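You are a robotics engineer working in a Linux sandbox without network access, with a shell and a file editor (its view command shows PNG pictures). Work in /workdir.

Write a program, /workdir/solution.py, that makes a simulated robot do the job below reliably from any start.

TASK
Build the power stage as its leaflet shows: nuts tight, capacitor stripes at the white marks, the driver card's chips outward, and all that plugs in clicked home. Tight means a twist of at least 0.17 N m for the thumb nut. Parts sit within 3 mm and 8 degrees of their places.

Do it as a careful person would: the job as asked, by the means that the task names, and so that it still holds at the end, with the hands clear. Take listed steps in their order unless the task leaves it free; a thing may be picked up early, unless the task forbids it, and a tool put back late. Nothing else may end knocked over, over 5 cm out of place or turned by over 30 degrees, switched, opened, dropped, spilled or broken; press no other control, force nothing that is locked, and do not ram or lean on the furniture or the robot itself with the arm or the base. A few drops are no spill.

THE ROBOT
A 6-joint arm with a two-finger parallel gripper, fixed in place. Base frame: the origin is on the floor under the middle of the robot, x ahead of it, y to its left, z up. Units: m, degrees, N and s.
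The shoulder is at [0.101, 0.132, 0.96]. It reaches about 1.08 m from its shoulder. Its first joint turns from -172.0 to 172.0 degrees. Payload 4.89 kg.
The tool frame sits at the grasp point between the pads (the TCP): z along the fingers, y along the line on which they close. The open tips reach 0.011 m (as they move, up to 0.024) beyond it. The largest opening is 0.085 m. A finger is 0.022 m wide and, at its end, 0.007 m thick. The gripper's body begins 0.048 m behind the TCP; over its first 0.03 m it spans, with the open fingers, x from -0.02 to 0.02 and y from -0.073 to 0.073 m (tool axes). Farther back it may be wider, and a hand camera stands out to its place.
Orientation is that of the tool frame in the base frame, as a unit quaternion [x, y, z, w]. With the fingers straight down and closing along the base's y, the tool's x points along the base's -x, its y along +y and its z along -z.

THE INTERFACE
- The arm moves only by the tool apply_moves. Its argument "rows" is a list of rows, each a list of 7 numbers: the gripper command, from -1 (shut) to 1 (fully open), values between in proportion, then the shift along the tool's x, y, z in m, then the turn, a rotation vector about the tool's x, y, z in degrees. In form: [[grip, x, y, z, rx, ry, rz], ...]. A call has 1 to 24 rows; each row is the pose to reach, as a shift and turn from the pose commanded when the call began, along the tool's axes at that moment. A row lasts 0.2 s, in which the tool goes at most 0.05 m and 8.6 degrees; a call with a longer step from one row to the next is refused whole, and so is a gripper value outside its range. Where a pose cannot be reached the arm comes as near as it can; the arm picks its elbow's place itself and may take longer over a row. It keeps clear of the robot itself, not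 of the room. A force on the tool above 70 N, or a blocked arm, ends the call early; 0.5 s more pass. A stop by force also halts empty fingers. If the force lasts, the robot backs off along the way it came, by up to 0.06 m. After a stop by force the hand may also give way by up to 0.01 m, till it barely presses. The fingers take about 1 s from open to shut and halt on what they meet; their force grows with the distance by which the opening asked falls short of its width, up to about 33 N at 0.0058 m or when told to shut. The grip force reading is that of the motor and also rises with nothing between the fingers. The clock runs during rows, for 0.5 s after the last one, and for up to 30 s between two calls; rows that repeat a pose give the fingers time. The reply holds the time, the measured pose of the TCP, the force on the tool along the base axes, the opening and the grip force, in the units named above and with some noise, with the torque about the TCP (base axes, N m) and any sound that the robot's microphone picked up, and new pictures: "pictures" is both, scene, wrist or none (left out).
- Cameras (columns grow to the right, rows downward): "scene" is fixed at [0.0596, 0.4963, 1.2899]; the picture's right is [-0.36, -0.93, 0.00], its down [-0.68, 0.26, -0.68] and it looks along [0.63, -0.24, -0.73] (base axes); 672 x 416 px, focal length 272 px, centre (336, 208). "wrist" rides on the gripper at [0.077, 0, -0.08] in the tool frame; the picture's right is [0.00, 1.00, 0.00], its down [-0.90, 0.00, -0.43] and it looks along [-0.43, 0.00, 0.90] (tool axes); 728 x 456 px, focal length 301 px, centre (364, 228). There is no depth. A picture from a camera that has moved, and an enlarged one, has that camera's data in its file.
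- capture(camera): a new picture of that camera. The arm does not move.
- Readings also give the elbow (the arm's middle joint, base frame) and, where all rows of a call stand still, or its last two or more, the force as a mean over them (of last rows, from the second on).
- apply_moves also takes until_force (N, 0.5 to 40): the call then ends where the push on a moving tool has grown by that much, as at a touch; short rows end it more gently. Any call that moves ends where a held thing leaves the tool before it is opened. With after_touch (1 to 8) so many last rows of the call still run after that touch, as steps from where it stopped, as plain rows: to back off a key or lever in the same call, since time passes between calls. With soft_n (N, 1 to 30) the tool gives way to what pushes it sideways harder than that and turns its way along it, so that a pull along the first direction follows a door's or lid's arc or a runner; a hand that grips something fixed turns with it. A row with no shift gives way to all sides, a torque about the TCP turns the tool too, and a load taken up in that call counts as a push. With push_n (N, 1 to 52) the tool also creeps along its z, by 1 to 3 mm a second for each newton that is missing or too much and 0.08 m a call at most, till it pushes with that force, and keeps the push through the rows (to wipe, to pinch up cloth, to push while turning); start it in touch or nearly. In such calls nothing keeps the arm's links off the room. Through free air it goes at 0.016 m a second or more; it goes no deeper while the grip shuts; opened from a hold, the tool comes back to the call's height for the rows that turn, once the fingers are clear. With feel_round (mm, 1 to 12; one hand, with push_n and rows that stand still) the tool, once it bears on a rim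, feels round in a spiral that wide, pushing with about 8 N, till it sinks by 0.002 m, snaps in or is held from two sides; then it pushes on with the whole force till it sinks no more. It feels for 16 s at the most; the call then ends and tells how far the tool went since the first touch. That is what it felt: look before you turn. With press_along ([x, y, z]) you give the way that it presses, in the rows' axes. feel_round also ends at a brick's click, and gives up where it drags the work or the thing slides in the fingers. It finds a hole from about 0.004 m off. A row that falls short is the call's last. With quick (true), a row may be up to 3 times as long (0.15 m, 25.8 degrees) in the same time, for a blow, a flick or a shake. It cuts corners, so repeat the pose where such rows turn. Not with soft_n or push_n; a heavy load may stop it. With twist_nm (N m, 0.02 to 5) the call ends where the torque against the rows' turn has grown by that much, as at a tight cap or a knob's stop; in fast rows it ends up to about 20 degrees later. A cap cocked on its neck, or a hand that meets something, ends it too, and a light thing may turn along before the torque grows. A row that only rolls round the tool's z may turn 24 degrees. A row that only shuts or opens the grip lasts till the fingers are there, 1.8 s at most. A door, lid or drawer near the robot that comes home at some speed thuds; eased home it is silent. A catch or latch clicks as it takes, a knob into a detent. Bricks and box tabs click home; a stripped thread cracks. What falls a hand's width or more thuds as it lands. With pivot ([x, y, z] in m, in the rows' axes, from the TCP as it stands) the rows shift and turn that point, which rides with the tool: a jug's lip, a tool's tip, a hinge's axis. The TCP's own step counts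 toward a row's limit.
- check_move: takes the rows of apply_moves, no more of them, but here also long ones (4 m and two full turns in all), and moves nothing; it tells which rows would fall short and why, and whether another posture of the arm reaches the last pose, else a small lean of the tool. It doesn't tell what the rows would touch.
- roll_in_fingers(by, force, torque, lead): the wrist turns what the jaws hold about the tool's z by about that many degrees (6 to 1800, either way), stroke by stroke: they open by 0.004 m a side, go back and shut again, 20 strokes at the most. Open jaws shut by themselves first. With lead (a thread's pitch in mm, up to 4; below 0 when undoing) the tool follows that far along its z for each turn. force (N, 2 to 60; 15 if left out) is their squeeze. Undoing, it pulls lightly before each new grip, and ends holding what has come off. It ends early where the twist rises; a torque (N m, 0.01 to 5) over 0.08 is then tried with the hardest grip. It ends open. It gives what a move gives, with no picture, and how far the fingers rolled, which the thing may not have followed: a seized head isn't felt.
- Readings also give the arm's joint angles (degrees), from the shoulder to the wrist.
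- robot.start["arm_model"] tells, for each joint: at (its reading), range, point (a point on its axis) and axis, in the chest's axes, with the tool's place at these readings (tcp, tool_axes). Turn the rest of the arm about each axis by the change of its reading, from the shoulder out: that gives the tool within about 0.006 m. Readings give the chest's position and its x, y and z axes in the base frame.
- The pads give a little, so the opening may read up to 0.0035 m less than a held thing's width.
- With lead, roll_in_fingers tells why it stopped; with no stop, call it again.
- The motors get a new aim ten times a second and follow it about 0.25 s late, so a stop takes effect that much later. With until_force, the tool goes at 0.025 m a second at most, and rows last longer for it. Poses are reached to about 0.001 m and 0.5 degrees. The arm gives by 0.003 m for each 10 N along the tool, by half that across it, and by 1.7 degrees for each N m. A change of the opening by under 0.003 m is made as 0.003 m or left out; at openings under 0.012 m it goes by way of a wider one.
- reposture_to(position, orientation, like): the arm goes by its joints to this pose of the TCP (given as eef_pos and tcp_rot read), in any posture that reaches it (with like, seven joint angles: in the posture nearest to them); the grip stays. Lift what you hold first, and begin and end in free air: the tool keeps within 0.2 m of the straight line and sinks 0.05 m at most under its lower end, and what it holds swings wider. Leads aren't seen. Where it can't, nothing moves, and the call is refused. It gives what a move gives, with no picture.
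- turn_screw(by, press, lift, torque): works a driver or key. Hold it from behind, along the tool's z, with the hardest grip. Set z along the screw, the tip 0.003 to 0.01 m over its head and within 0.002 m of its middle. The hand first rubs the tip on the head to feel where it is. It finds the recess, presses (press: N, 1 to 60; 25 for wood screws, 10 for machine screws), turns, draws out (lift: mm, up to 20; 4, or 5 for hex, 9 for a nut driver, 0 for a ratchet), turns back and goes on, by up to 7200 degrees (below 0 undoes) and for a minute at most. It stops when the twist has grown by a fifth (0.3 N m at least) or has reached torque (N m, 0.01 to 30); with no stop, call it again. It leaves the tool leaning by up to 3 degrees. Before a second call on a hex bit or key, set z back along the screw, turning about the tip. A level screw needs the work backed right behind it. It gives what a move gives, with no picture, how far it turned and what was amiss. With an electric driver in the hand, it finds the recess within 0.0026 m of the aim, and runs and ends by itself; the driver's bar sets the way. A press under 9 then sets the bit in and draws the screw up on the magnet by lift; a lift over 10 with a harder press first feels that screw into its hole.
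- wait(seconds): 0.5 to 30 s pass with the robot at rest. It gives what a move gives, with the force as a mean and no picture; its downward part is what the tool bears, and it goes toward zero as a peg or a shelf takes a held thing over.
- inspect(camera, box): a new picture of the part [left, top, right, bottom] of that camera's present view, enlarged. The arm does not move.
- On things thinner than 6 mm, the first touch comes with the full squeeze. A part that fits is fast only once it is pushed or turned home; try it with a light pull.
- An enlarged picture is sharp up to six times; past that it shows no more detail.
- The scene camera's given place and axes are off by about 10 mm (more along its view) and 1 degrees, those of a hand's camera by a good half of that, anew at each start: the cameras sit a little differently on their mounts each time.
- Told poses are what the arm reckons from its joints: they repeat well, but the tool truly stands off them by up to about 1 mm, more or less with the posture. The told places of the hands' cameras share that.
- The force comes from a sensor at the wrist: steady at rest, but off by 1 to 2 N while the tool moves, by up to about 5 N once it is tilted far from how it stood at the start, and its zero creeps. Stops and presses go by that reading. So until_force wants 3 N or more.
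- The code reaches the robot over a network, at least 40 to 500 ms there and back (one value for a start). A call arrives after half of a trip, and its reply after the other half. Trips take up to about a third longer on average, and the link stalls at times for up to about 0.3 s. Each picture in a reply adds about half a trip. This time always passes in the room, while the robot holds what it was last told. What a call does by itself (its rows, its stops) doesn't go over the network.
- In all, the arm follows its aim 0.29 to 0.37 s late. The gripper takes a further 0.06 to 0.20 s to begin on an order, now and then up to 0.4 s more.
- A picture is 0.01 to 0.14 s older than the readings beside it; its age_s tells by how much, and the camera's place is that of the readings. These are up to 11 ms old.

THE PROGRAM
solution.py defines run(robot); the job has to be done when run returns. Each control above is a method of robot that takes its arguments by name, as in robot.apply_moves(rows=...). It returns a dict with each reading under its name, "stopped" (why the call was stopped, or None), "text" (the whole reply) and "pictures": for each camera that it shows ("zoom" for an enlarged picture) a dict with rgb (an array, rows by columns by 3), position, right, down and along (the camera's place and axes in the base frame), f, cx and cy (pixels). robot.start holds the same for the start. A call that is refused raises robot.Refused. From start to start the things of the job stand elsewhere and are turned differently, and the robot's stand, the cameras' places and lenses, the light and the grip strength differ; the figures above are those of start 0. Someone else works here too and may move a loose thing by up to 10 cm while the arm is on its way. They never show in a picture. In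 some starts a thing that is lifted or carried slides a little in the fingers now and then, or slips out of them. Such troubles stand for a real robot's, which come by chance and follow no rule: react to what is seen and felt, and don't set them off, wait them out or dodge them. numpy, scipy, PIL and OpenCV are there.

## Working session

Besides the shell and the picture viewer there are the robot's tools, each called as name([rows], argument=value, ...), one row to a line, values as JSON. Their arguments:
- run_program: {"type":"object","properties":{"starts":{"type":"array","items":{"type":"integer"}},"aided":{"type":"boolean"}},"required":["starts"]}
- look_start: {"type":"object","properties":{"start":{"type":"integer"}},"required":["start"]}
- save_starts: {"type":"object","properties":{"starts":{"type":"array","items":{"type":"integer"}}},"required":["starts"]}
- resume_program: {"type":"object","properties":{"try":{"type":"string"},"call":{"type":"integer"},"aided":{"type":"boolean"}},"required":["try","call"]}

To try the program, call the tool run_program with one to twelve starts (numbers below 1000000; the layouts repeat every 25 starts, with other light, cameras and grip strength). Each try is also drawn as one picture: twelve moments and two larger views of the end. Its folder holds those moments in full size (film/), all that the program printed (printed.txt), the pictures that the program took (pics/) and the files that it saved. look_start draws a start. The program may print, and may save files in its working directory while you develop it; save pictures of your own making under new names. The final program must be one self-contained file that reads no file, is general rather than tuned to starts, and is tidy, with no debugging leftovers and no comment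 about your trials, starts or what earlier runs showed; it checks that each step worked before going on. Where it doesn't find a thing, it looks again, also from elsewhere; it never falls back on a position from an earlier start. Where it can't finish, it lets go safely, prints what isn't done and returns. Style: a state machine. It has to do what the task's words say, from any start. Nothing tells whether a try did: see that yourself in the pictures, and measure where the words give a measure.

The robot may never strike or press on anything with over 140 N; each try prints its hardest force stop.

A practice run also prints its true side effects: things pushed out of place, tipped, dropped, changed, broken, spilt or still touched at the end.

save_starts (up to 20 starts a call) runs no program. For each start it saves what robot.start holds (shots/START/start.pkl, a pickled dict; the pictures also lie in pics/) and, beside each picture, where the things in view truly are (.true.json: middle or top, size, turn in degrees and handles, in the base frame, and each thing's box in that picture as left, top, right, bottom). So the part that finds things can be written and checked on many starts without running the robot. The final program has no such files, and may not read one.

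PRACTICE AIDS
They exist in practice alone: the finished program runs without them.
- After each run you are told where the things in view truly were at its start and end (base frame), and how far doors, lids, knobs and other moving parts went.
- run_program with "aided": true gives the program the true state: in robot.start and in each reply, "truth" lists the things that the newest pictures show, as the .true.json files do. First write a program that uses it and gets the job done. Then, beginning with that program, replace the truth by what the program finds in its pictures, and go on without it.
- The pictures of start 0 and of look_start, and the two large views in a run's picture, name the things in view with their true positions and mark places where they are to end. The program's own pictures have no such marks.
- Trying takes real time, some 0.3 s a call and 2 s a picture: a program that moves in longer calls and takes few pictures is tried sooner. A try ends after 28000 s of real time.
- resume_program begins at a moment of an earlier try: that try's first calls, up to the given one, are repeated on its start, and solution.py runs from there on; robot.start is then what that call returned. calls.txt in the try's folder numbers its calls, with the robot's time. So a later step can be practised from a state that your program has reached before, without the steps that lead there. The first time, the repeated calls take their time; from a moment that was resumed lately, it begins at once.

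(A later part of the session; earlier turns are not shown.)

run_program(starts=[3012,3038,3064,3090,3116,3142,3168,3194,3220,3246,3273,3299])

```text
start 3012: the program ran to its end; ended at 2110 s after 786 calls; force stops 0; side effects: none; picture: runs/066_start3012/film.png
truly, at the start (base frame, m): pink insulator plate middle [0.401, 0.726, 0.759], turned -45.0 degrees; white switching module middle [0.273, 0.612, 0.769], turned -46.0 degrees; pink insulator plate middle [0.348, 0.779, 0.759], turned -45.0 degrees; white switching module middle [0.192, 0.704, 0.769], turned 35.0 degrees; small square fan middle [0.261, 0.868, 0.752], turned -112.0 degrees; thumb nut middle [0.284, 0.528, 0.76], turned 134.0 degrees; thumb nut middle [0.421, 0.485, 0.76], turned -106.0 degrees; thumb nut middle [0.452, 0.429, 0.76], turned 107.0 degrees; thumb nut middle [0.432, 0.388, 0.76], turned 115.0 degrees; red bus bar middle [0.556, 0.337, 0.766], turned -45.0 degrees; blue bus bar middle [0.525, 0.305, 0.766], turned -45.0 degrees; striped capacitor middle [0.621, 0.241, 0.768], turned -112.0 degrees; striped capacitor middle [0.664, 0.164, 0.768], turned 131.0 degrees; striped capacitor middle [0.807, 0.109, 0.762], turned 174.0 degrees; main transformer middle [0.73, 0.337, 0.772], turned -149.0 degrees; orange start relay middle [0.597, 0.154, 0.754], turned -126.0 degrees
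truly, at the end (base frame, m): pink insulator plate middle [0.532, 0.539, 0.797], turned -45.0 degrees; white switching module middle [0.532, 0.539, 0.817], turned -45.0 degrees; pink insulator plate middle [0.489, 0.581, 0.797], turned -45.0 degrees; white switching module middle [0.489, 0.582, 0.817], turned -45.0 degrees; small square fan middle [0.447, 0.624, 0.786], turned -45.0 degrees; thumb nut middle [0.56, 0.567, 0.823], turned 99.0 degrees; thumb nut middle [0.503, 0.511, 0.823], turned 120.0 degrees; thumb nut middle [0.461, 0.553, 0.823], turned -35.0 degrees; thumb nut middle [0.517, 0.61, 0.823], turned 179.0 degrees; red bus bar middle [0.54, 0.547, 0.835], turned -45.0 degrees; blue bus bar middle [0.523, 0.53, 0.835], turned -45.0 degrees; striped capacitor middle [0.614, 0.456, 0.793], turned -47.0 degrees; striped capacitor middle [0.58, 0.422, 0.793], turned -47.0 degrees; striped capacitor middle [0.648, 0.49, 0.793], turned -45.0 degrees; main transformer middle [0.697, 0.439, 0.796], turned 135.0 degrees; orange start relay middle [0.657, 0.399, 0.783], turned -45.0 degrees
The power stage is built.

start 3038: the program ran to its end; ended at 1838 s after 589 calls; force stops 0; side effects: none; picture: runs/066_start3038/film.png
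truly, at the start (base frame, m): pink insulator plate middle [0.436, 0.832, 0.759], turned -45.0 degrees; white switching module middle [0.332, 0.697, 0.769], turned -68.0 degrees; pink insulator plate middle [0.383, 0.885, 0.759], turned -45.0 degrees; white switching module middle [0.202, 0.807, 0.769], turned 162.0 degrees; small square fan middle [0.247, 0.925, 0.752], turned 173.0 degrees; thumb nut middle [0.329, 0.598, 0.756], turned -158.0 degrees; thumb nut middle [0.405, 0.64, 0.76], turned -118.0 degrees; thumb nut middle [0.443, 0.556, 0.77], turned -45.0 degrees; thumb nut middle [0.506, 0.543, 0.76], turned 129.0 degrees; red bus bar middle [0.592, 0.443, 0.766], turned -45.0 degrees; blue bus bar middle [0.56, 0.412, 0.766], turned -45.0 degrees; striped capacitor middle [0.684, 0.345, 0.768], turned 95.0 degrees; striped capacitor middle [0.769, 0.331, 0.768], turned -135.0 degrees; striped capacitor middle [0.864, 0.374, 0.768], turned 149.0 degrees; main transformer middle [0.783, 0.431, 0.772], turned -158.0 degrees; orange start relay middle [0.855, 0.233, 0.756], turned 176.0 degrees
truly, at the end (base frame, m): pink insulator plate middle [0.566, 0.645, 0.797], turned -45.0 degrees; white switching module middle [0.568, 0.645, 0.817], turned 135.0 degrees; pink insulator plate middle [0.525, 0.687, 0.797], turned 135.0 degrees; white switching module middle [0.524, 0.687, 0.817], turned 135.0 degrees; small square fan middle [0.482, 0.729, 0.786], turned -45.0 degrees; thumb nut middle [0.553, 0.715, 0.823], turned 136.0 degrees; thumb nut middle [0.539, 0.616, 0.823], turned 115.0 degrees; thumb nut middle [0.595, 0.673, 0.823], turned -70.0 degrees; thumb nut middle [0.496, 0.659, 0.823], turned 141.0 degrees; red bus bar middle [0.575,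 0.653, 0.835], turned -45.0 degrees; blue bus bar middle [0.559, 0.636, 0.835], turned -45.0 degrees; striped capacitor middle [0.65, 0.562, 0.793], turned -46.0 degrees; striped capacitor middle [0.616, 0.528, 0.793], turned -46.0 degrees; striped capacitor middle [0.684, 0.596, 0.793], turned -47.0 degrees; main transformer middle [0.733, 0.544, 0.796], turned 135.0 degrees; orange start relay middle [0.693, 0.505, 0.783], turned 135.0 degrees
The power stage is built.

start 3064: the program ran to its end; ended at 2069 s after 589 calls; force stops 0; side effects: none; picture: runs/066_start3064/film.png
truly, at the start (base frame, m): pink insulator plate middle [0.401, 0.656, 0.759], turned -45.0 degrees; white switching module middle [0.298, 0.546, 0.769], turned -41.0 degrees; pink insulator plate middle [0.348, 0.709, 0.759], turned -45.0 degrees; white switching module middle [0.208, 0.619, 0.769], turned -137.0 degrees; small square fan middle [0.326, 0.781, 0.78], turned 27.0 degrees; thumb nut middle [0.269, 0.46, 0.76], turned -92.0 degrees; thumb nut middle [0.354, 0.4, 0.76], turned -131.0 degrees; thumb nut middle [0.432, 0.403, 0.76], turned 18.0 degrees; thumb nut middle [0.444, 0.329, 0.76], turned 5.0 degrees; red bus bar middle [0.556, 0.267, 0.766], turned -45.0 degrees; blue bus bar middle [0.525, 0.235, 0.766], turned -45.0 degrees; striped capacitor middle [0.638, 0.157, 0.775], turned -95.0 degrees; striped capacitor middle [0.705, 0.11, 0.768], turned 160.0 degrees; striped capacitor middle [0.74, 0.04, 0.768], turned 89.0 degrees; main transformer middle [0.755, 0.26, 0.772], turned 162.0 degrees; orange start relay middle [0.771, 0.089, 0.761], turned 160.0 degrees
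truly, at the end (base frame, m): pink insulator plate middle [0.532, 0.468, 0.797], turned -45.0 degrees; white switching module middle [0.532, 0.468, 0.817], turned -45.0 degrees; pink insulator plate middle [0.489, 0.51, 0.797], turned 135.0 degrees; white switching module middle [0.489, 0.511, 0.817], turned -45.0 degrees; small square fan middle [0.447, 0.553, 0.786], turned -45.0 degrees; thumb nut middle [0.56, 0.496, 0.823], turned -23.0 degrees; thumb nut middle [0.461, 0.482, 0.823], turned 18.0 degrees; thumb nut middle [0.503, 0.44, 0.823], turned 27.0 degrees; thumb nut middle [0.518, 0.539, 0.823], turned 64.0 degrees; red bus bar middle [0.54, 0.477, 0.835], turned 135.0 degrees; blue bus bar middle [0.523, 0.46, 0.835], turned 135.0 degrees; striped capacitor middle [0.648, 0.419, 0.793], turned -46.0 degrees; striped capacitor middle [0.615, 0.385, 0.793], turned -47.0 degrees; striped capacitor middle [0.581, 0.352, 0.793], turned -47.0 degrees; main transformer middle [0.697, 0.368, 0.796], turned 135.0 degrees; orange start relay middle [0.658, 0.328, 0.783], turned 135.0 degrees
SET_DOWN: the part slipped in the fingers
The relay does not show where it should.
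The relay is not where it was.
The power stage is built.

start 3090: the program ran to its end; ended at 2319 s after 796 calls; force stops 0; side effects: none; picture: runs/066_start3090/film.png
truly, at the start (base frame, m): pink insulator plate middle [0.507, 0.691, 0.759], turned -45.0 degrees; white switching module middle [0.382, 0.52, 0.769], turned 20.0 degrees; pink insulator plate middle [0.454, 0.744, 0.759], turned -45.0 degrees; white switching module middle [0.355, 0.631, 0.769], turned -51.0 degrees; small square fan middle [0.348, 0.716, 0.78], turned -37.0 degrees; thumb nut middle [0.444, 0.559, 0.76], turned 174.0 degrees; thumb nut middle [0.479, 0.451, 0.77], turned -45.0 degrees; thumb nut middle [0.514, 0.415, 0.77], turned -45.0 degrees; thumb nut middle [0.553, 0.395, 0.76], turned 61.0 degrees; red bus bar middle [0.662, 0.302, 0.766], turned -45.0 degrees; blue bus bar middle [0.631, 0.27, 0.766], turned -45.0 degrees; striped capacitor middle [0.682, 0.135, 0.758], turned -125.0 degrees; striped capacitor middle [0.835, 0.208, 0.768], turned 138.0 degrees; striped capacitor middle [0.919, 0.236, 0.768], turned -40.0 degrees; main transformer middle [0.773, 0.057, 0.766], turned -47.0 degrees; orange start relay middle [1.01, 0.272, 0.761], turned -35.0 degrees
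truly, at the end (base frame, m): pink insulator plate middle [0.638, 0.504, 0.797], turned -45.0 degrees; white switching module middle [0.637, 0.504, 0.817], turned 135.0 degrees; pink insulator plate middle [0.595, 0.546, 0.797], turned -45.0 degrees; white switching module middle [0.595, 0.546, 0.817], turned 135.0 degrees; small square fan middle [0.553, 0.588, 0.786], turned -44.0 degrees; thumb nut middle [0.567, 0.518, 0.823], turned 115.0 degrees; thumb nut middle [0.666, 0.532, 0.823], turned -25.0 degrees; thumb nut middle [0.623, 0.575, 0.823], turned 136.0 degrees; thumb nut middle [0.609, 0.476, 0.823], turned 106.0 degrees; red bus bar middle [0.646, 0.512, 0.835], turned 135.0 degrees; blue bus bar middle [0.629, 0.495, 0.835], turned -45.0 degrees; striped capacitor middle [0.686, 0.387, 0.793], turned -44.0 degrees; striped capacitor middle [0.72, 0.421, 0.793], turned -46.0 degrees; striped capacitor middle [0.754, 0.455, 0.793], turned -47.0 degrees; main transformer middle [0.803, 0.403, 0.796], turned 136.0 degrees; orange start relay middle [0.763, 0.364, 0.783], turned 135.0 degrees
The power stage is built.

start 3116: the program ran to its end; ended at 1836 s after 583 calls; force stops 0; side effects: none; picture: runs/066_start3116/film.png
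truly, at the start (base frame, m): pink insulator plate middle [0.542, 0.655, 0.759], turned -45.0 degrees; white switching module middle [0.462, 0.549, 0.769], turned -31.0 degrees; pink insulator plate middle [0.489, 0.709, 0.759], turned -45.0 degrees; white switching module middle [0.368, 0.55, 0.769], turned -58.0 degrees; small square fan middle [0.31, 0.597, 0.78], turned 158.0 degrees; thumb nut middle [0.435, 0.462, 0.76], turned -28.0 degrees; thumb nut middle [0.548, 0.442, 0.76], turned 33.0 degrees; thumb nut middle [0.549, 0.38, 0.77], turned -45.0 degrees; thumb nut middle [0.54, 0.325, 0.757], turned -93.0 degrees; red bus bar middle [0.645, 0.297, 0.76], turned -48.0 degrees; blue bus bar middle [0.666, 0.235, 0.766], turned -45.0 degrees; striped capacitor middle [0.786, 0.189, 0.768], turned 72.0 degrees; striped capacitor middle [0.934, 0.153, 0.768], turned -162.0 degrees; striped capacitor middle [0.865, 0.008, 0.767], turned 42.0 degrees; main transformer middle [0.861, 0.217, 0.778], turned -33.0 degrees; orange start relay middle [0.874, 0.069, 0.761], turned -112.0 degrees
truly, at the end (base frame, m): pink insulator plate middle [0.673, 0.468, 0.797], turned -45.0 degrees; white switching module middle [0.674, 0.468, 0.817], turned 135.0 degrees; pink insulator plate middle [0.631, 0.511, 0.797], turned -45.0 degrees; white switching module middle [0.631, 0.51, 0.817], turned -45.0 degrees; small square fan middle [0.588, 0.552, 0.786], turned 135.0 degrees; thumb nut middle [0.659, 0.539, 0.823], turned -167.0 degrees; thumb nut middle [0.645, 0.44, 0.823], turned -81.0 degrees; thumb nut middle [0.702, 0.496, 0.823], turned -105.0 degrees; thumb nut middle [0.603, 0.482, 0.823], turned -93.0 degrees; red bus bar middle [0.682, 0.477, 0.835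], turned -45.0 degrees; blue bus bar middle [0.665, 0.46, 0.835], turned 135.0 degrees; striped capacitor middle [0.722, 0.351, 0.793], turned -47.0 degrees; striped capacitor middle [0.756, 0.385, 0.793], turned -46.0 degrees; striped capacitor middle [0.79, 0.419, 0.793], turned -47.0 degrees; main transformer middle [0.839, 0.368, 0.796], turned -45.0 degrees; orange start relay middle [0.799, 0.328, 0.783], turned -45.0 degrees
ALIGN: the part slipped in the fingers
The power stage is built.

start 3142: the program ran to its end; ended at 2326 s after 695 calls; force stops 0; side effects: none; picture: runs/066_start3142/film.png
truly, at the start (base frame, m): pink insulator plate middle [0.578, 0.691, 0.759], turned -45.0 degrees; white switching module middle [0.491, 0.56, 0.769], turned -49.0 degrees; pink insulator plate middle [0.525, 0.744, 0.759], turned -45.0 degrees; white switching module middle [0.426, 0.631, 0.769], turned -51.0 degrees; small square fan middle [0.419, 0.716, 0.78], turned -37.0 degrees; thumb nut middle [0.438, 0.504, 0.76], turned -87.0 degrees; thumb nut middle [0.496, 0.431, 0.756], turned -158.0 degrees; thumb nut middle [0.56, 0.416, 0.76], turned 98.0 degrees; thumb nut middle [0.653, 0.373, 0.76], turned -31.0 degrees; red bus bar middle [0.733, 0.302, 0.766], turned -45.0 degrees; blue bus bar middle [0.677, 0.269, 0.757], turned -21.0 degrees; striped capacitor middle [0.783, 0.18, 0.768], turned 119.0 degrees; striped capacitor middle [0.889, 0.141, 0.768], turned -77.0 degrees; striped capacitor middle [1.085, 0.058, 0.758], turned -1.0 degrees; main transformer middle [0.898, 0.27, 0.772], turned -60.0 degrees; orange start relay middle [1.064, 0.162, 0.756], turned 58.0 degrees
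truly, at the end (base frame, m): pink insulator plate middle [0.666, 0.546, 0.797], turned 135.0 degrees; white switching module middle [0.709, 0.503, 0.817], turned -45.0 degrees; pink insulator plate middle [0.708, 0.504, 0.797], turned -45.0 degrees; white switching module middle [0.666, 0.546, 0.817], turned 135.0 degrees; small square fan middle [0.624, 0.588, 0.786], turned -45.0 degrees; thumb nut middle [0.694, 0.574, 0.823], turned -160.0 degrees; thumb nut middle [0.737, 0.532, 0.823], turned 174.0 degrees; thumb nut middle [0.68, 0.475, 0.823], turned -65.0 degrees; thumb nut middle [0.638, 0.518, 0.823], turned 56.0 degrees; red bus bar middle [0.717, 0.512, 0.835], turned 135.0 degrees; blue bus bar middle [0.7, 0.495, 0.835], turned -45.0 degrees; striped capacitor middle [0.791, 0.421, 0.793], turned -45.0 degrees; striped capacitor middle [0.825, 0.455, 0.793], turned -46.0 degrees; striped capacitor middle [0.757, 0.387, 0.793], turned -45.0 degrees; main transformer middle [0.874, 0.403, 0.796], turned -45.0 degrees; orange start relay middle [0.834, 0.364, 0.783], turned 135.0 degrees
ALIGN: the part slipped in the fingers
GRASP: the fingers did not close on the plate
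GRASP: the fingers did not close on the plate
The power stage is built.

start 3168: the program ran to its end; ended at 2365 s after 715 calls; force stops 0; side effects: none; picture: runs/066_start3168/film.png
truly, at the start (base frame, m): pink insulator plate middle [0.436, 0.62, 0.759], turned -45.0 degrees; white switching module middle [0.334, 0.511, 0.769], turned -41.0 degrees; pink insulator plate middle [0.383, 0.673, 0.759], turned -45.0 degrees; white switching module middle [0.284, 0.56, 0.769], turned -51.0 degrees; small square fan middle [0.264, 0.666, 0.78], turned -112.0 degrees; thumb nut middle [0.327, 0.41, 0.76], turned 166.0 degrees; thumb nut middle [0.376, 0.333, 0.754], turned 177.0 degrees; thumb nut middle [0.474, 0.325, 0.76], turned -169.0 degrees; thumb nut middle [0.52, 0.3, 0.76], turned 77.0 degrees; red bus bar middle [0.58, 0.22, 0.761], turned -45.0 degrees; blue bus bar middle [0.56, 0.2, 0.766], turned -45.0 degrees; striped capacitor middle [0.663, 0.117, 0.768], turned -53.0 degrees; striped capacitor middle [0.721, 0.051, 0.768], turned 174.0 degrees; striped capacitor middle [0.811, 0.106, 0.768], turned -3.0 degrees; main transformer middle [0.726, 0.174, 0.772], turned -75.0 degrees; orange start relay middle [0.873, 0.258, 0.761], turned -133.0 degrees
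truly, at the end (base frame, m): pink insulator plate middle [0.568, 0.433, 0.797], turned -45.0 degrees; white switching module middle [0.525, 0.476, 0.817], turned -45.0 degrees; pink insulator plate middle [0.525, 0.475, 0.797], turned -45.0 degrees; white switching module middle [0.567, 0.433, 0.817], turned -45.0 degrees; small square fan middle [0.483, 0.518, 0.786], turned -45.0 degrees; thumb nut middle [0.553, 0.504, 0.823], turned 77.0 degrees; thumb nut middle [0.539, 0.405, 0.823], turned 88.0 degrees; thumb nut middle [0.596, 0.461, 0.823], turned 43.0 degrees; thumb nut middle [0.497, 0.447, 0.823], turned 25.0 degrees; red bus bar middle [0.576, 0.441, 0.835], turned -45.0 degrees; blue bus bar middle [0.559, 0.424, 0.835], turned 135.0 degrees; striped capacitor middle [0.616, 0.316, 0.793], turned -46.0 degrees; striped capacitor middle [0.65, 0.35, 0.793], turned -46.0 degrees; striped capacitor middle [0.684, 0.384, 0.793], turned -47.0 degrees; main transformer middle [0.733, 0.332, 0.796], turned -45.0 degrees; orange start relay middle [0.693, 0.293, 0.783], turned -45.0 degrees
The module does not show where it should.
The module is not where it was.
LIFT: the part slipped in the fingers
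ALIGN: the part slipped in the fingers
The power stage is built.

start 3194: the program ran to its end; ended at 2140 s after 657 calls; force stops 0; side effects: none; picture: runs/066_start3194/film.png
truly, at the start (base frame, m): pink insulator plate middle [0.542, 0.655, 0.759], turned -45.0 degrees; white switching module middle [0.46, 0.556, 0.769], turned -70.0 degrees; pink insulator plate middle [0.489, 0.709, 0.759], turned -45.0 degrees; white switching module middle [0.351, 0.667, 0.769], turned 84.0 degrees; small square fan middle [0.455, 0.783, 0.78], turned -134.0 degrees; thumb nut middle [0.443, 0.452, 0.76], turned -61.0 degrees; thumb nut middle [0.537, 0.442, 0.76], turned 140.0 degrees; thumb nut middle [0.519, 0.347, 0.758], turned -158.0 degrees; thumb nut middle [0.585, 0.344, 0.77], turned -45.0 degrees; red bus bar middle [0.698, 0.267, 0.766], turned -45.0 degrees; blue bus bar middle [0.666, 0.235, 0.766], turned -45.0 degrees; striped capacitor middle [0.738, 0.155, 0.768], turned 52.0 degrees; striped capacitor middle [0.729, 0.1, 0.763], turned -5.0 degrees; striped capacitor middle [0.92, 0.157, 0.768], turned 133.0 degrees; main transformer middle [0.845, 0.214, 0.772], turned 76.0 degrees; orange start relay middle [0.944, 0.095, 0.761], turned -177.0 degrees
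truly, at the end (base frame, m): pink insulator plate middle [0.673, 0.469, 0.797], turned -45.0 degrees; white switching module middle [0.673, 0.468, 0.817], turned 135.0 degrees; pink insulator plate middle [0.631, 0.511, 0.797], turned -46.0 degrees; white switching module middle [0.631, 0.511, 0.817], turned -45.0 degrees; small square fan middle [0.589, 0.553, 0.786], turned -45.0 degrees; thumb nut middle [0.659, 0.539, 0.823], turned -158.0 degrees; thumb nut middle [0.603, 0.482, 0.823], turned -54.0 degrees; thumb nut middle [0.645, 0.44, 0.823], turned 176.0 degrees; thumb nut middle [0.702, 0.496, 0.823], turned -36.0 degrees; red bus bar middle [0.682, 0.476, 0.835], turned 135.0 degrees; blue bus bar middle [0.665, 0.459, 0.835], turned 135.0 degrees; striped capacitor middle [0.722, 0.351, 0.793], turned -47.0 degrees; striped capacitor middle [0.756, 0.385, 0.793], turned -46.0 degrees; striped capacitor middle [0.79, 0.419, 0.793], turned -46.0 degrees; main transformer middle [0.839, 0.367, 0.796], turned -45.0 degrees; orange start relay middle [0.799, 0.328, 0.783], turned -45.0 degrees
SET_DOWN: the part slipped in the fingers
ALIGN: the part slipped in the fingers
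The power stage is built.

start 3220: the program ran to its end; ended at 2212 s after 804 calls; force stops 0; side effects: none; picture: runs/066_start3220/film.png
truly, at the start (base frame, m): pink insulator plate middle [0.797, -0.259, 0.759], turned -135.0 degrees; white switching module middle [0.64, -0.122, 0.769], turned -109.0 degrees; pink insulator plate middle [0.85, -0.206, 0.759], turned -135.0 degrees; white switching module middle [0.737, -0.107, 0.769], turned -141.0 degrees; small square fan middle [0.859, -0.03, 0.752], turned 135.0 degrees; thumb nut middle [0.592, -0.196, 0.77], turned -135.0 degrees; thumb nut middle [0.557, -0.231, 0.77], turned -135.0 degrees; thumb nut middle [0.53, -0.295, 0.76], turned -176.0 degrees; thumb nut middle [0.43, -0.299, 0.76], turned 159.0 degrees; red bus bar middle [0.408, -0.415, 0.766], turned -135.0 degrees; blue bus bar middle [0.376, -0.383, 0.766], turned -135.0 degrees; striped capacitor middle [0.331, -0.48, 0.768], turned 63.0 degrees; striped capacitor middle [0.229, -0.522, 0.768], turned 97.0 degrees; striped capacitor middle [0.186, -0.607, 0.768], turned -111.0 degrees; main transformer middle [0.19, -0.687, 0.762], turned 44.0 degrees; orange start relay middle [0.472, -0.767, 0.751], turned -55.0 degrees
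truly, at the end (base frame, m): pink insulator plate middle [0.61, -0.389, 0.797], turned -135.0 degrees; white switching module middle [0.61, -0.39, 0.817], turned -135.0 degrees; pink insulator plate middle [0.651, -0.347, 0.797], turned -135.0 degrees; white switching module middle [0.652, -0.348, 0.817], turned -135.0 degrees; small square fan middle [0.694, -0.305, 0.786], turned -135.0 degrees; thumb nut middle [0.638, -0.418, 0.823], turned 117.0 degrees; thumb nut middle [0.68, -0.376, 0.823], turned 111.0 degrees; thumb nut middle [0.624, -0.319, 0.823], turned 1.0 degrees; thumb nut middle [0.581, -0.361, 0.823], turned -113.0 degrees; red bus bar middle [0.618, -0.398, 0.835], turned -135.0 degrees; blue bus bar middle [0.601, -0.381, 0.835], turned -135.0 degrees; striped capacitor middle [0.561, -0.506, 0.793], turned -135.0 degrees; striped capacitor middle [0.527, -0.472, 0.793], turned -135.0 degrees; striped capacitor middle [0.493, -0.438, 0.793], turned -135.0 degrees; main transformer middle [0.509, -0.555, 0.796], turned -135.0 degrees; orange start relay middle [0.469, -0.516, 0.783], turned -134.0 degrees
The power stage is built.

start 3246: the program ran to its end; ended at 2083 s after 607 calls; force stops 0; side effects: none; picture: runs/066_start3246/film.png
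truly, at the start (base frame, m): pink insulator plate middle [0.471, 0.726, 0.759], turned -45.0 degrees; white switching module middle [0.36, 0.589, 0.769], turned -176.0 degrees; pink insulator plate middle [0.418, 0.779, 0.759], turned -45.0 degrees; white switching module middle [0.251, 0.675, 0.769], turned 17.0 degrees; small square fan middle [0.371, 0.88, 0.776], turned -119.0 degrees; thumb nut middle [0.397, 0.518, 0.76], turned -94.0 degrees; thumb nut middle [0.477, 0.495, 0.76], turned -152.0 degrees; thumb nut middle [0.466, 0.391, 0.755], turned 159.0 degrees; thumb nut middle [0.543, 0.413, 0.76], turned 74.0 degrees; red bus bar middle [0.627, 0.338, 0.766], turned -45.0 degrees; blue bus bar middle [0.595, 0.306, 0.766], turned -45.0 degrees; striped capacitor middle [0.691, 0.235, 0.768], turned 68.0 degrees; striped capacitor middle [0.724, 0.168, 0.768], turned -65.0 degrees; striped capacitor middle [0.853, 0.207, 0.768], turned -66.0 degrees; main transformer middle [0.859, 0.083, 0.762], turned -169.0 degrees; orange start relay middle [0.885, 0.262, 0.761], turned 139.0 degrees
truly, at the end (base frame, m): pink insulator plate middle [0.601, 0.539, 0.797], turned -45.0 degrees; white switching module middle [0.559, 0.582, 0.817], turned -45.0 degrees; pink insulator plate middle [0.559, 0.581, 0.797], turned -45.0 degrees; white switching module middle [0.601, 0.539, 0.817], turned 135.0 degrees; small square fan middle [0.516, 0.625, 0.786], turned -45.0 degrees; thumb nut middle [0.587, 0.61, 0.823], turned -161.0 degrees; thumb nut middle [0.573, 0.511, 0.823], turned -78.0 degrees; thumb nut middle [0.53, 0.553, 0.823], turned -138.0 degrees; thumb nut middle [0.629, 0.567, 0.823], turned -146.0 degrees; red bus bar middle [0.61, 0.548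, 0.835], turned -45.0 degrees; blue bus bar middle [0.593, 0.531, 0.835], turned 135.0 degrees; striped capacitor middle [0.684, 0.457, 0.793], turned -46.0 degrees; striped capacitor middle [0.65, 0.423, 0.793], turned -47.0 degrees; striped capacitor middle [0.718, 0.49, 0.793], turned -45.0 degrees; main transformer middle [0.767, 0.439, 0.796], turned 135.0 degrees; orange start relay middle [0.727, 0.399, 0.783], turned 135.0 degrees
INSERT: the fan does not go in
The power stage is built.

start 3273: the program ran to its end; ended at 2011 s after 616 calls; force stops 0; side effects: none; picture: runs/066_start3273/film.png
truly, at the start (base frame, m): pink insulator plate middle [0.542, 0.726, 0.759], turned -45.0 degrees; white switching module middle [0.45, 0.69, 0.769], turned 30.0 degrees; pink insulator plate middle [0.489, 0.779, 0.759], turned -45.0 degrees; white switching module middle [0.347, 0.647, 0.769], turned 177.0 degrees; small square fan middle [0.383, 0.751, 0.78], turned -37.0 degrees; thumb nut middle [0.525, 0.532, 0.76], turned -87.0 degrees; thumb nut middle [0.514, 0.486, 0.77], turned -45.0 degrees; thumb nut middle [0.549, 0.45, 0.77], turned -45.0 degrees; thumb nut middle [0.603, 0.438, 0.76], turned -150.0 degrees; red bus bar middle [0.688, 0.344, 0.763], turned -58.0 degrees; blue bus bar middle [0.666, 0.305, 0.766], turned -45.0 degrees; striped capacitor middle [0.835, 0.289, 0.768], turned -88.0 degrees; striped capacitor middle [0.955, 0.293, 0.768], turned 34.0 degrees; striped capacitor middle [0.904, 0.141, 0.768], turned 34.0 degrees; main transformer middle [0.771, 0.129, 0.768], turned 144.0 degrees; orange start relay middle [0.992, 0.248, 0.761], turned 47.0 degrees
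truly, at the end (base frame, m): pink insulator plate middle [0.673, 0.538, 0.797], turned -45.0 degrees; white switching module middle [0.631, 0.581, 0.817], turned 135.0 degrees; pink insulator plate middle [0.631, 0.581, 0.797], turned -45.0 degrees; white switching module middle [0.673, 0.538, 0.817], turned -45.0 degrees; small square fan middle [0.588, 0.623, 0.786], turned 135.0 degrees; thumb nut middle [0.602, 0.553, 0.823], turned 94.0 degrees; thumb nut middle [0.701, 0.567, 0.823], turned -66.0 degrees; thumb nut middle [0.659, 0.609, 0.823], turned -170.0 degrees; thumb nut middle [0.645, 0.51, 0.823], turned -88.0 degrees; red bus bar middle [0.682, 0.547, 0.835], turned -45.0 degrees; blue bus bar middle [0.665, 0.53, 0.835], turned 135.0 degrees; striped capacitor middle [0.79, 0.49, 0.793], turned -46.0 degrees; striped capacitor middle [0.722, 0.422, 0.793], turned -46.0 degrees; striped capacitor middle [0.756, 0.456, 0.793], turned -46.0 degrees; main transformer middle [0.839, 0.438, 0.796], turned -45.0 degrees; orange start relay middle [0.799, 0.399, 0.783], turned 135.0 degrees
The power stage is built.

start 3299: the program ran to its end; ended at 2074 s after 649 calls; force stops 0; side effects: none; picture: runs/066_start3299/film.png
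truly, at the start (base frame, m): pink insulator plate middle [0.578, 0.762, 0.759], turned -45.0 degrees; white switching module middle [0.475, 0.652, 0.769], turned -41.0 degrees; pink insulator plate middle [0.525, 0.815, 0.759], turned -45.0 degrees; white switching module middle [0.338, 0.717, 0.769], turned -179.0 degrees; small square fan middle [0.409, 0.798, 0.78], turned -131.0 degrees; thumb nut middle [0.483, 0.555, 0.76], turned -179.0 degrees; thumb nut middle [0.535, 0.577, 0.76], turned -99.0 degrees; thumb nut middle [0.542, 0.493, 0.76], turned 135.0 degrees; thumb nut middle [0.656, 0.434, 0.76], turned -36.0 degrees; red bus bar middle [0.733, 0.373, 0.766], turned -45.0 degrees; blue bus bar middle [0.698, 0.316, 0.76], turned 114.0 degrees; striped capacitor middle [0.807, 0.246, 0.768], turned 25.0 degrees; striped capacitor middle [0.952, 0.27, 0.767], turned -146.0 degrees; striped capacitor middle [0.88, 0.145, 0.767], turned 167.0 degrees; main transformer middle [0.87, 0.333, 0.772], turned -22.0 degrees; orange start relay middle [0.931, 0.238, 0.761], turned 135.0 degrees
truly, at the end (base frame, m): pink insulator plate middle [0.708, 0.574, 0.797], turned -45.0 degrees; white switching module middle [0.666, 0.617, 0.817], turned -45.0 degrees; pink insulator plate middle [0.666, 0.616, 0.797], turned -45.0 degrees; white switching module middle [0.709, 0.575, 0.817], turned -45.0 degrees; small square fan middle [0.624, 0.659, 0.786], turned -45.0 degrees; thumb nut middle [0.694, 0.645, 0.823], turned -161.0 degrees; thumb nut middle [0.68, 0.546, 0.823], turned -97.0 degrees; thumb nut middle [0.737, 0.603, 0.823], turned -117.0 degrees; thumb nut middle [0.638, 0.589, 0.823], turned -30.0 degrees; red bus bar middle [0.717, 0.583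, 0.835], turned -45.0 degrees; blue bus bar middle [0.7, 0.566, 0.835], turned 135.0 degrees; striped capacitor middle [0.825, 0.525, 0.793], turned -46.0 degrees; striped capacitor middle [0.791, 0.491, 0.793], turned -46.0 degrees; striped capacitor middle [0.756, 0.457, 0.793], turned -48.0 degrees; main transformer middle [0.874, 0.474, 0.796], turned -45.0 degrees; orange start relay middle [0.834, 0.434, 0.783], turned 136.0 degrees
The power stage is built.
```

```bash
cd /workdir && cmp final_066.py solution.py && wc -l solution.py && ls && cat dev/ends.py
```

```text
2163 solution.py
dev
final_056.py
final_060.py
final_066.py
lg.py
mk.py
ov.py
pics
rep.py
runs
shots
solution.py
src
src_027
src_049
src_055
src_057
src_060
start0
"""ends.py RUN [starts]: per start, the wide view of the closing inspection that best shows the board half"""
import sys,glob,os,cv2,json,numpy as np
from PIL import Image
sys.path.insert(0,'/workdir/dev'); from mont import mont
ims=[]
for r in sorted(glob.glob(f'/workdir/runs/{sys.argv[1]}_start*'),key=lambda r:int(r.split('start')[1])):
    if len(sys.argv)>2 and r.split('start')[1] not in sys.argv[2:]: continue
    P=sorted(glob.glob(r+'/pics/*_zoom.png'),key=lambda p:int(os.path.basename(p).split('_')[0]))
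    f=lambda p:json.load(open(p[:-3]+'json'))['f']
    P=[p for p in P if abs(f(p)/301-1.7)<0.12][-2:]
    def spread(p):
        im=np.array(Image.open(p).convert('RGB')).astype(int); m=(im[...,1]>im[...,0]+25)&(im[...,1]>im[...,2]+8)
        return np.nonzero(m)[1].mean()
    p=min(P,key=spread)
    im=np.ascontiguousarray(np.array(Image.open(p).convert('RGB'))[::-1,::-1]); cv2.putText(im,r.split('_')[-1],(5,24),0,.9,(255,255,0),2); ims.append(im)
mont(ims,4 if len(ims)>6 else 2,'/workdir/pics/m.png',0.66 if len(ims)>6 else 0.9)
```

```bash
cd /workdir && python3 dev/ends.py 066 3012 3038 3064 3090 3116 3142 && cp pics/m.png pics/m066a.png && python3 dev/ends.py 066 3168 3194 3220 3246 3273 3299 && cp pics/m.png pics/m066b.png
```

```text
(no output)
```

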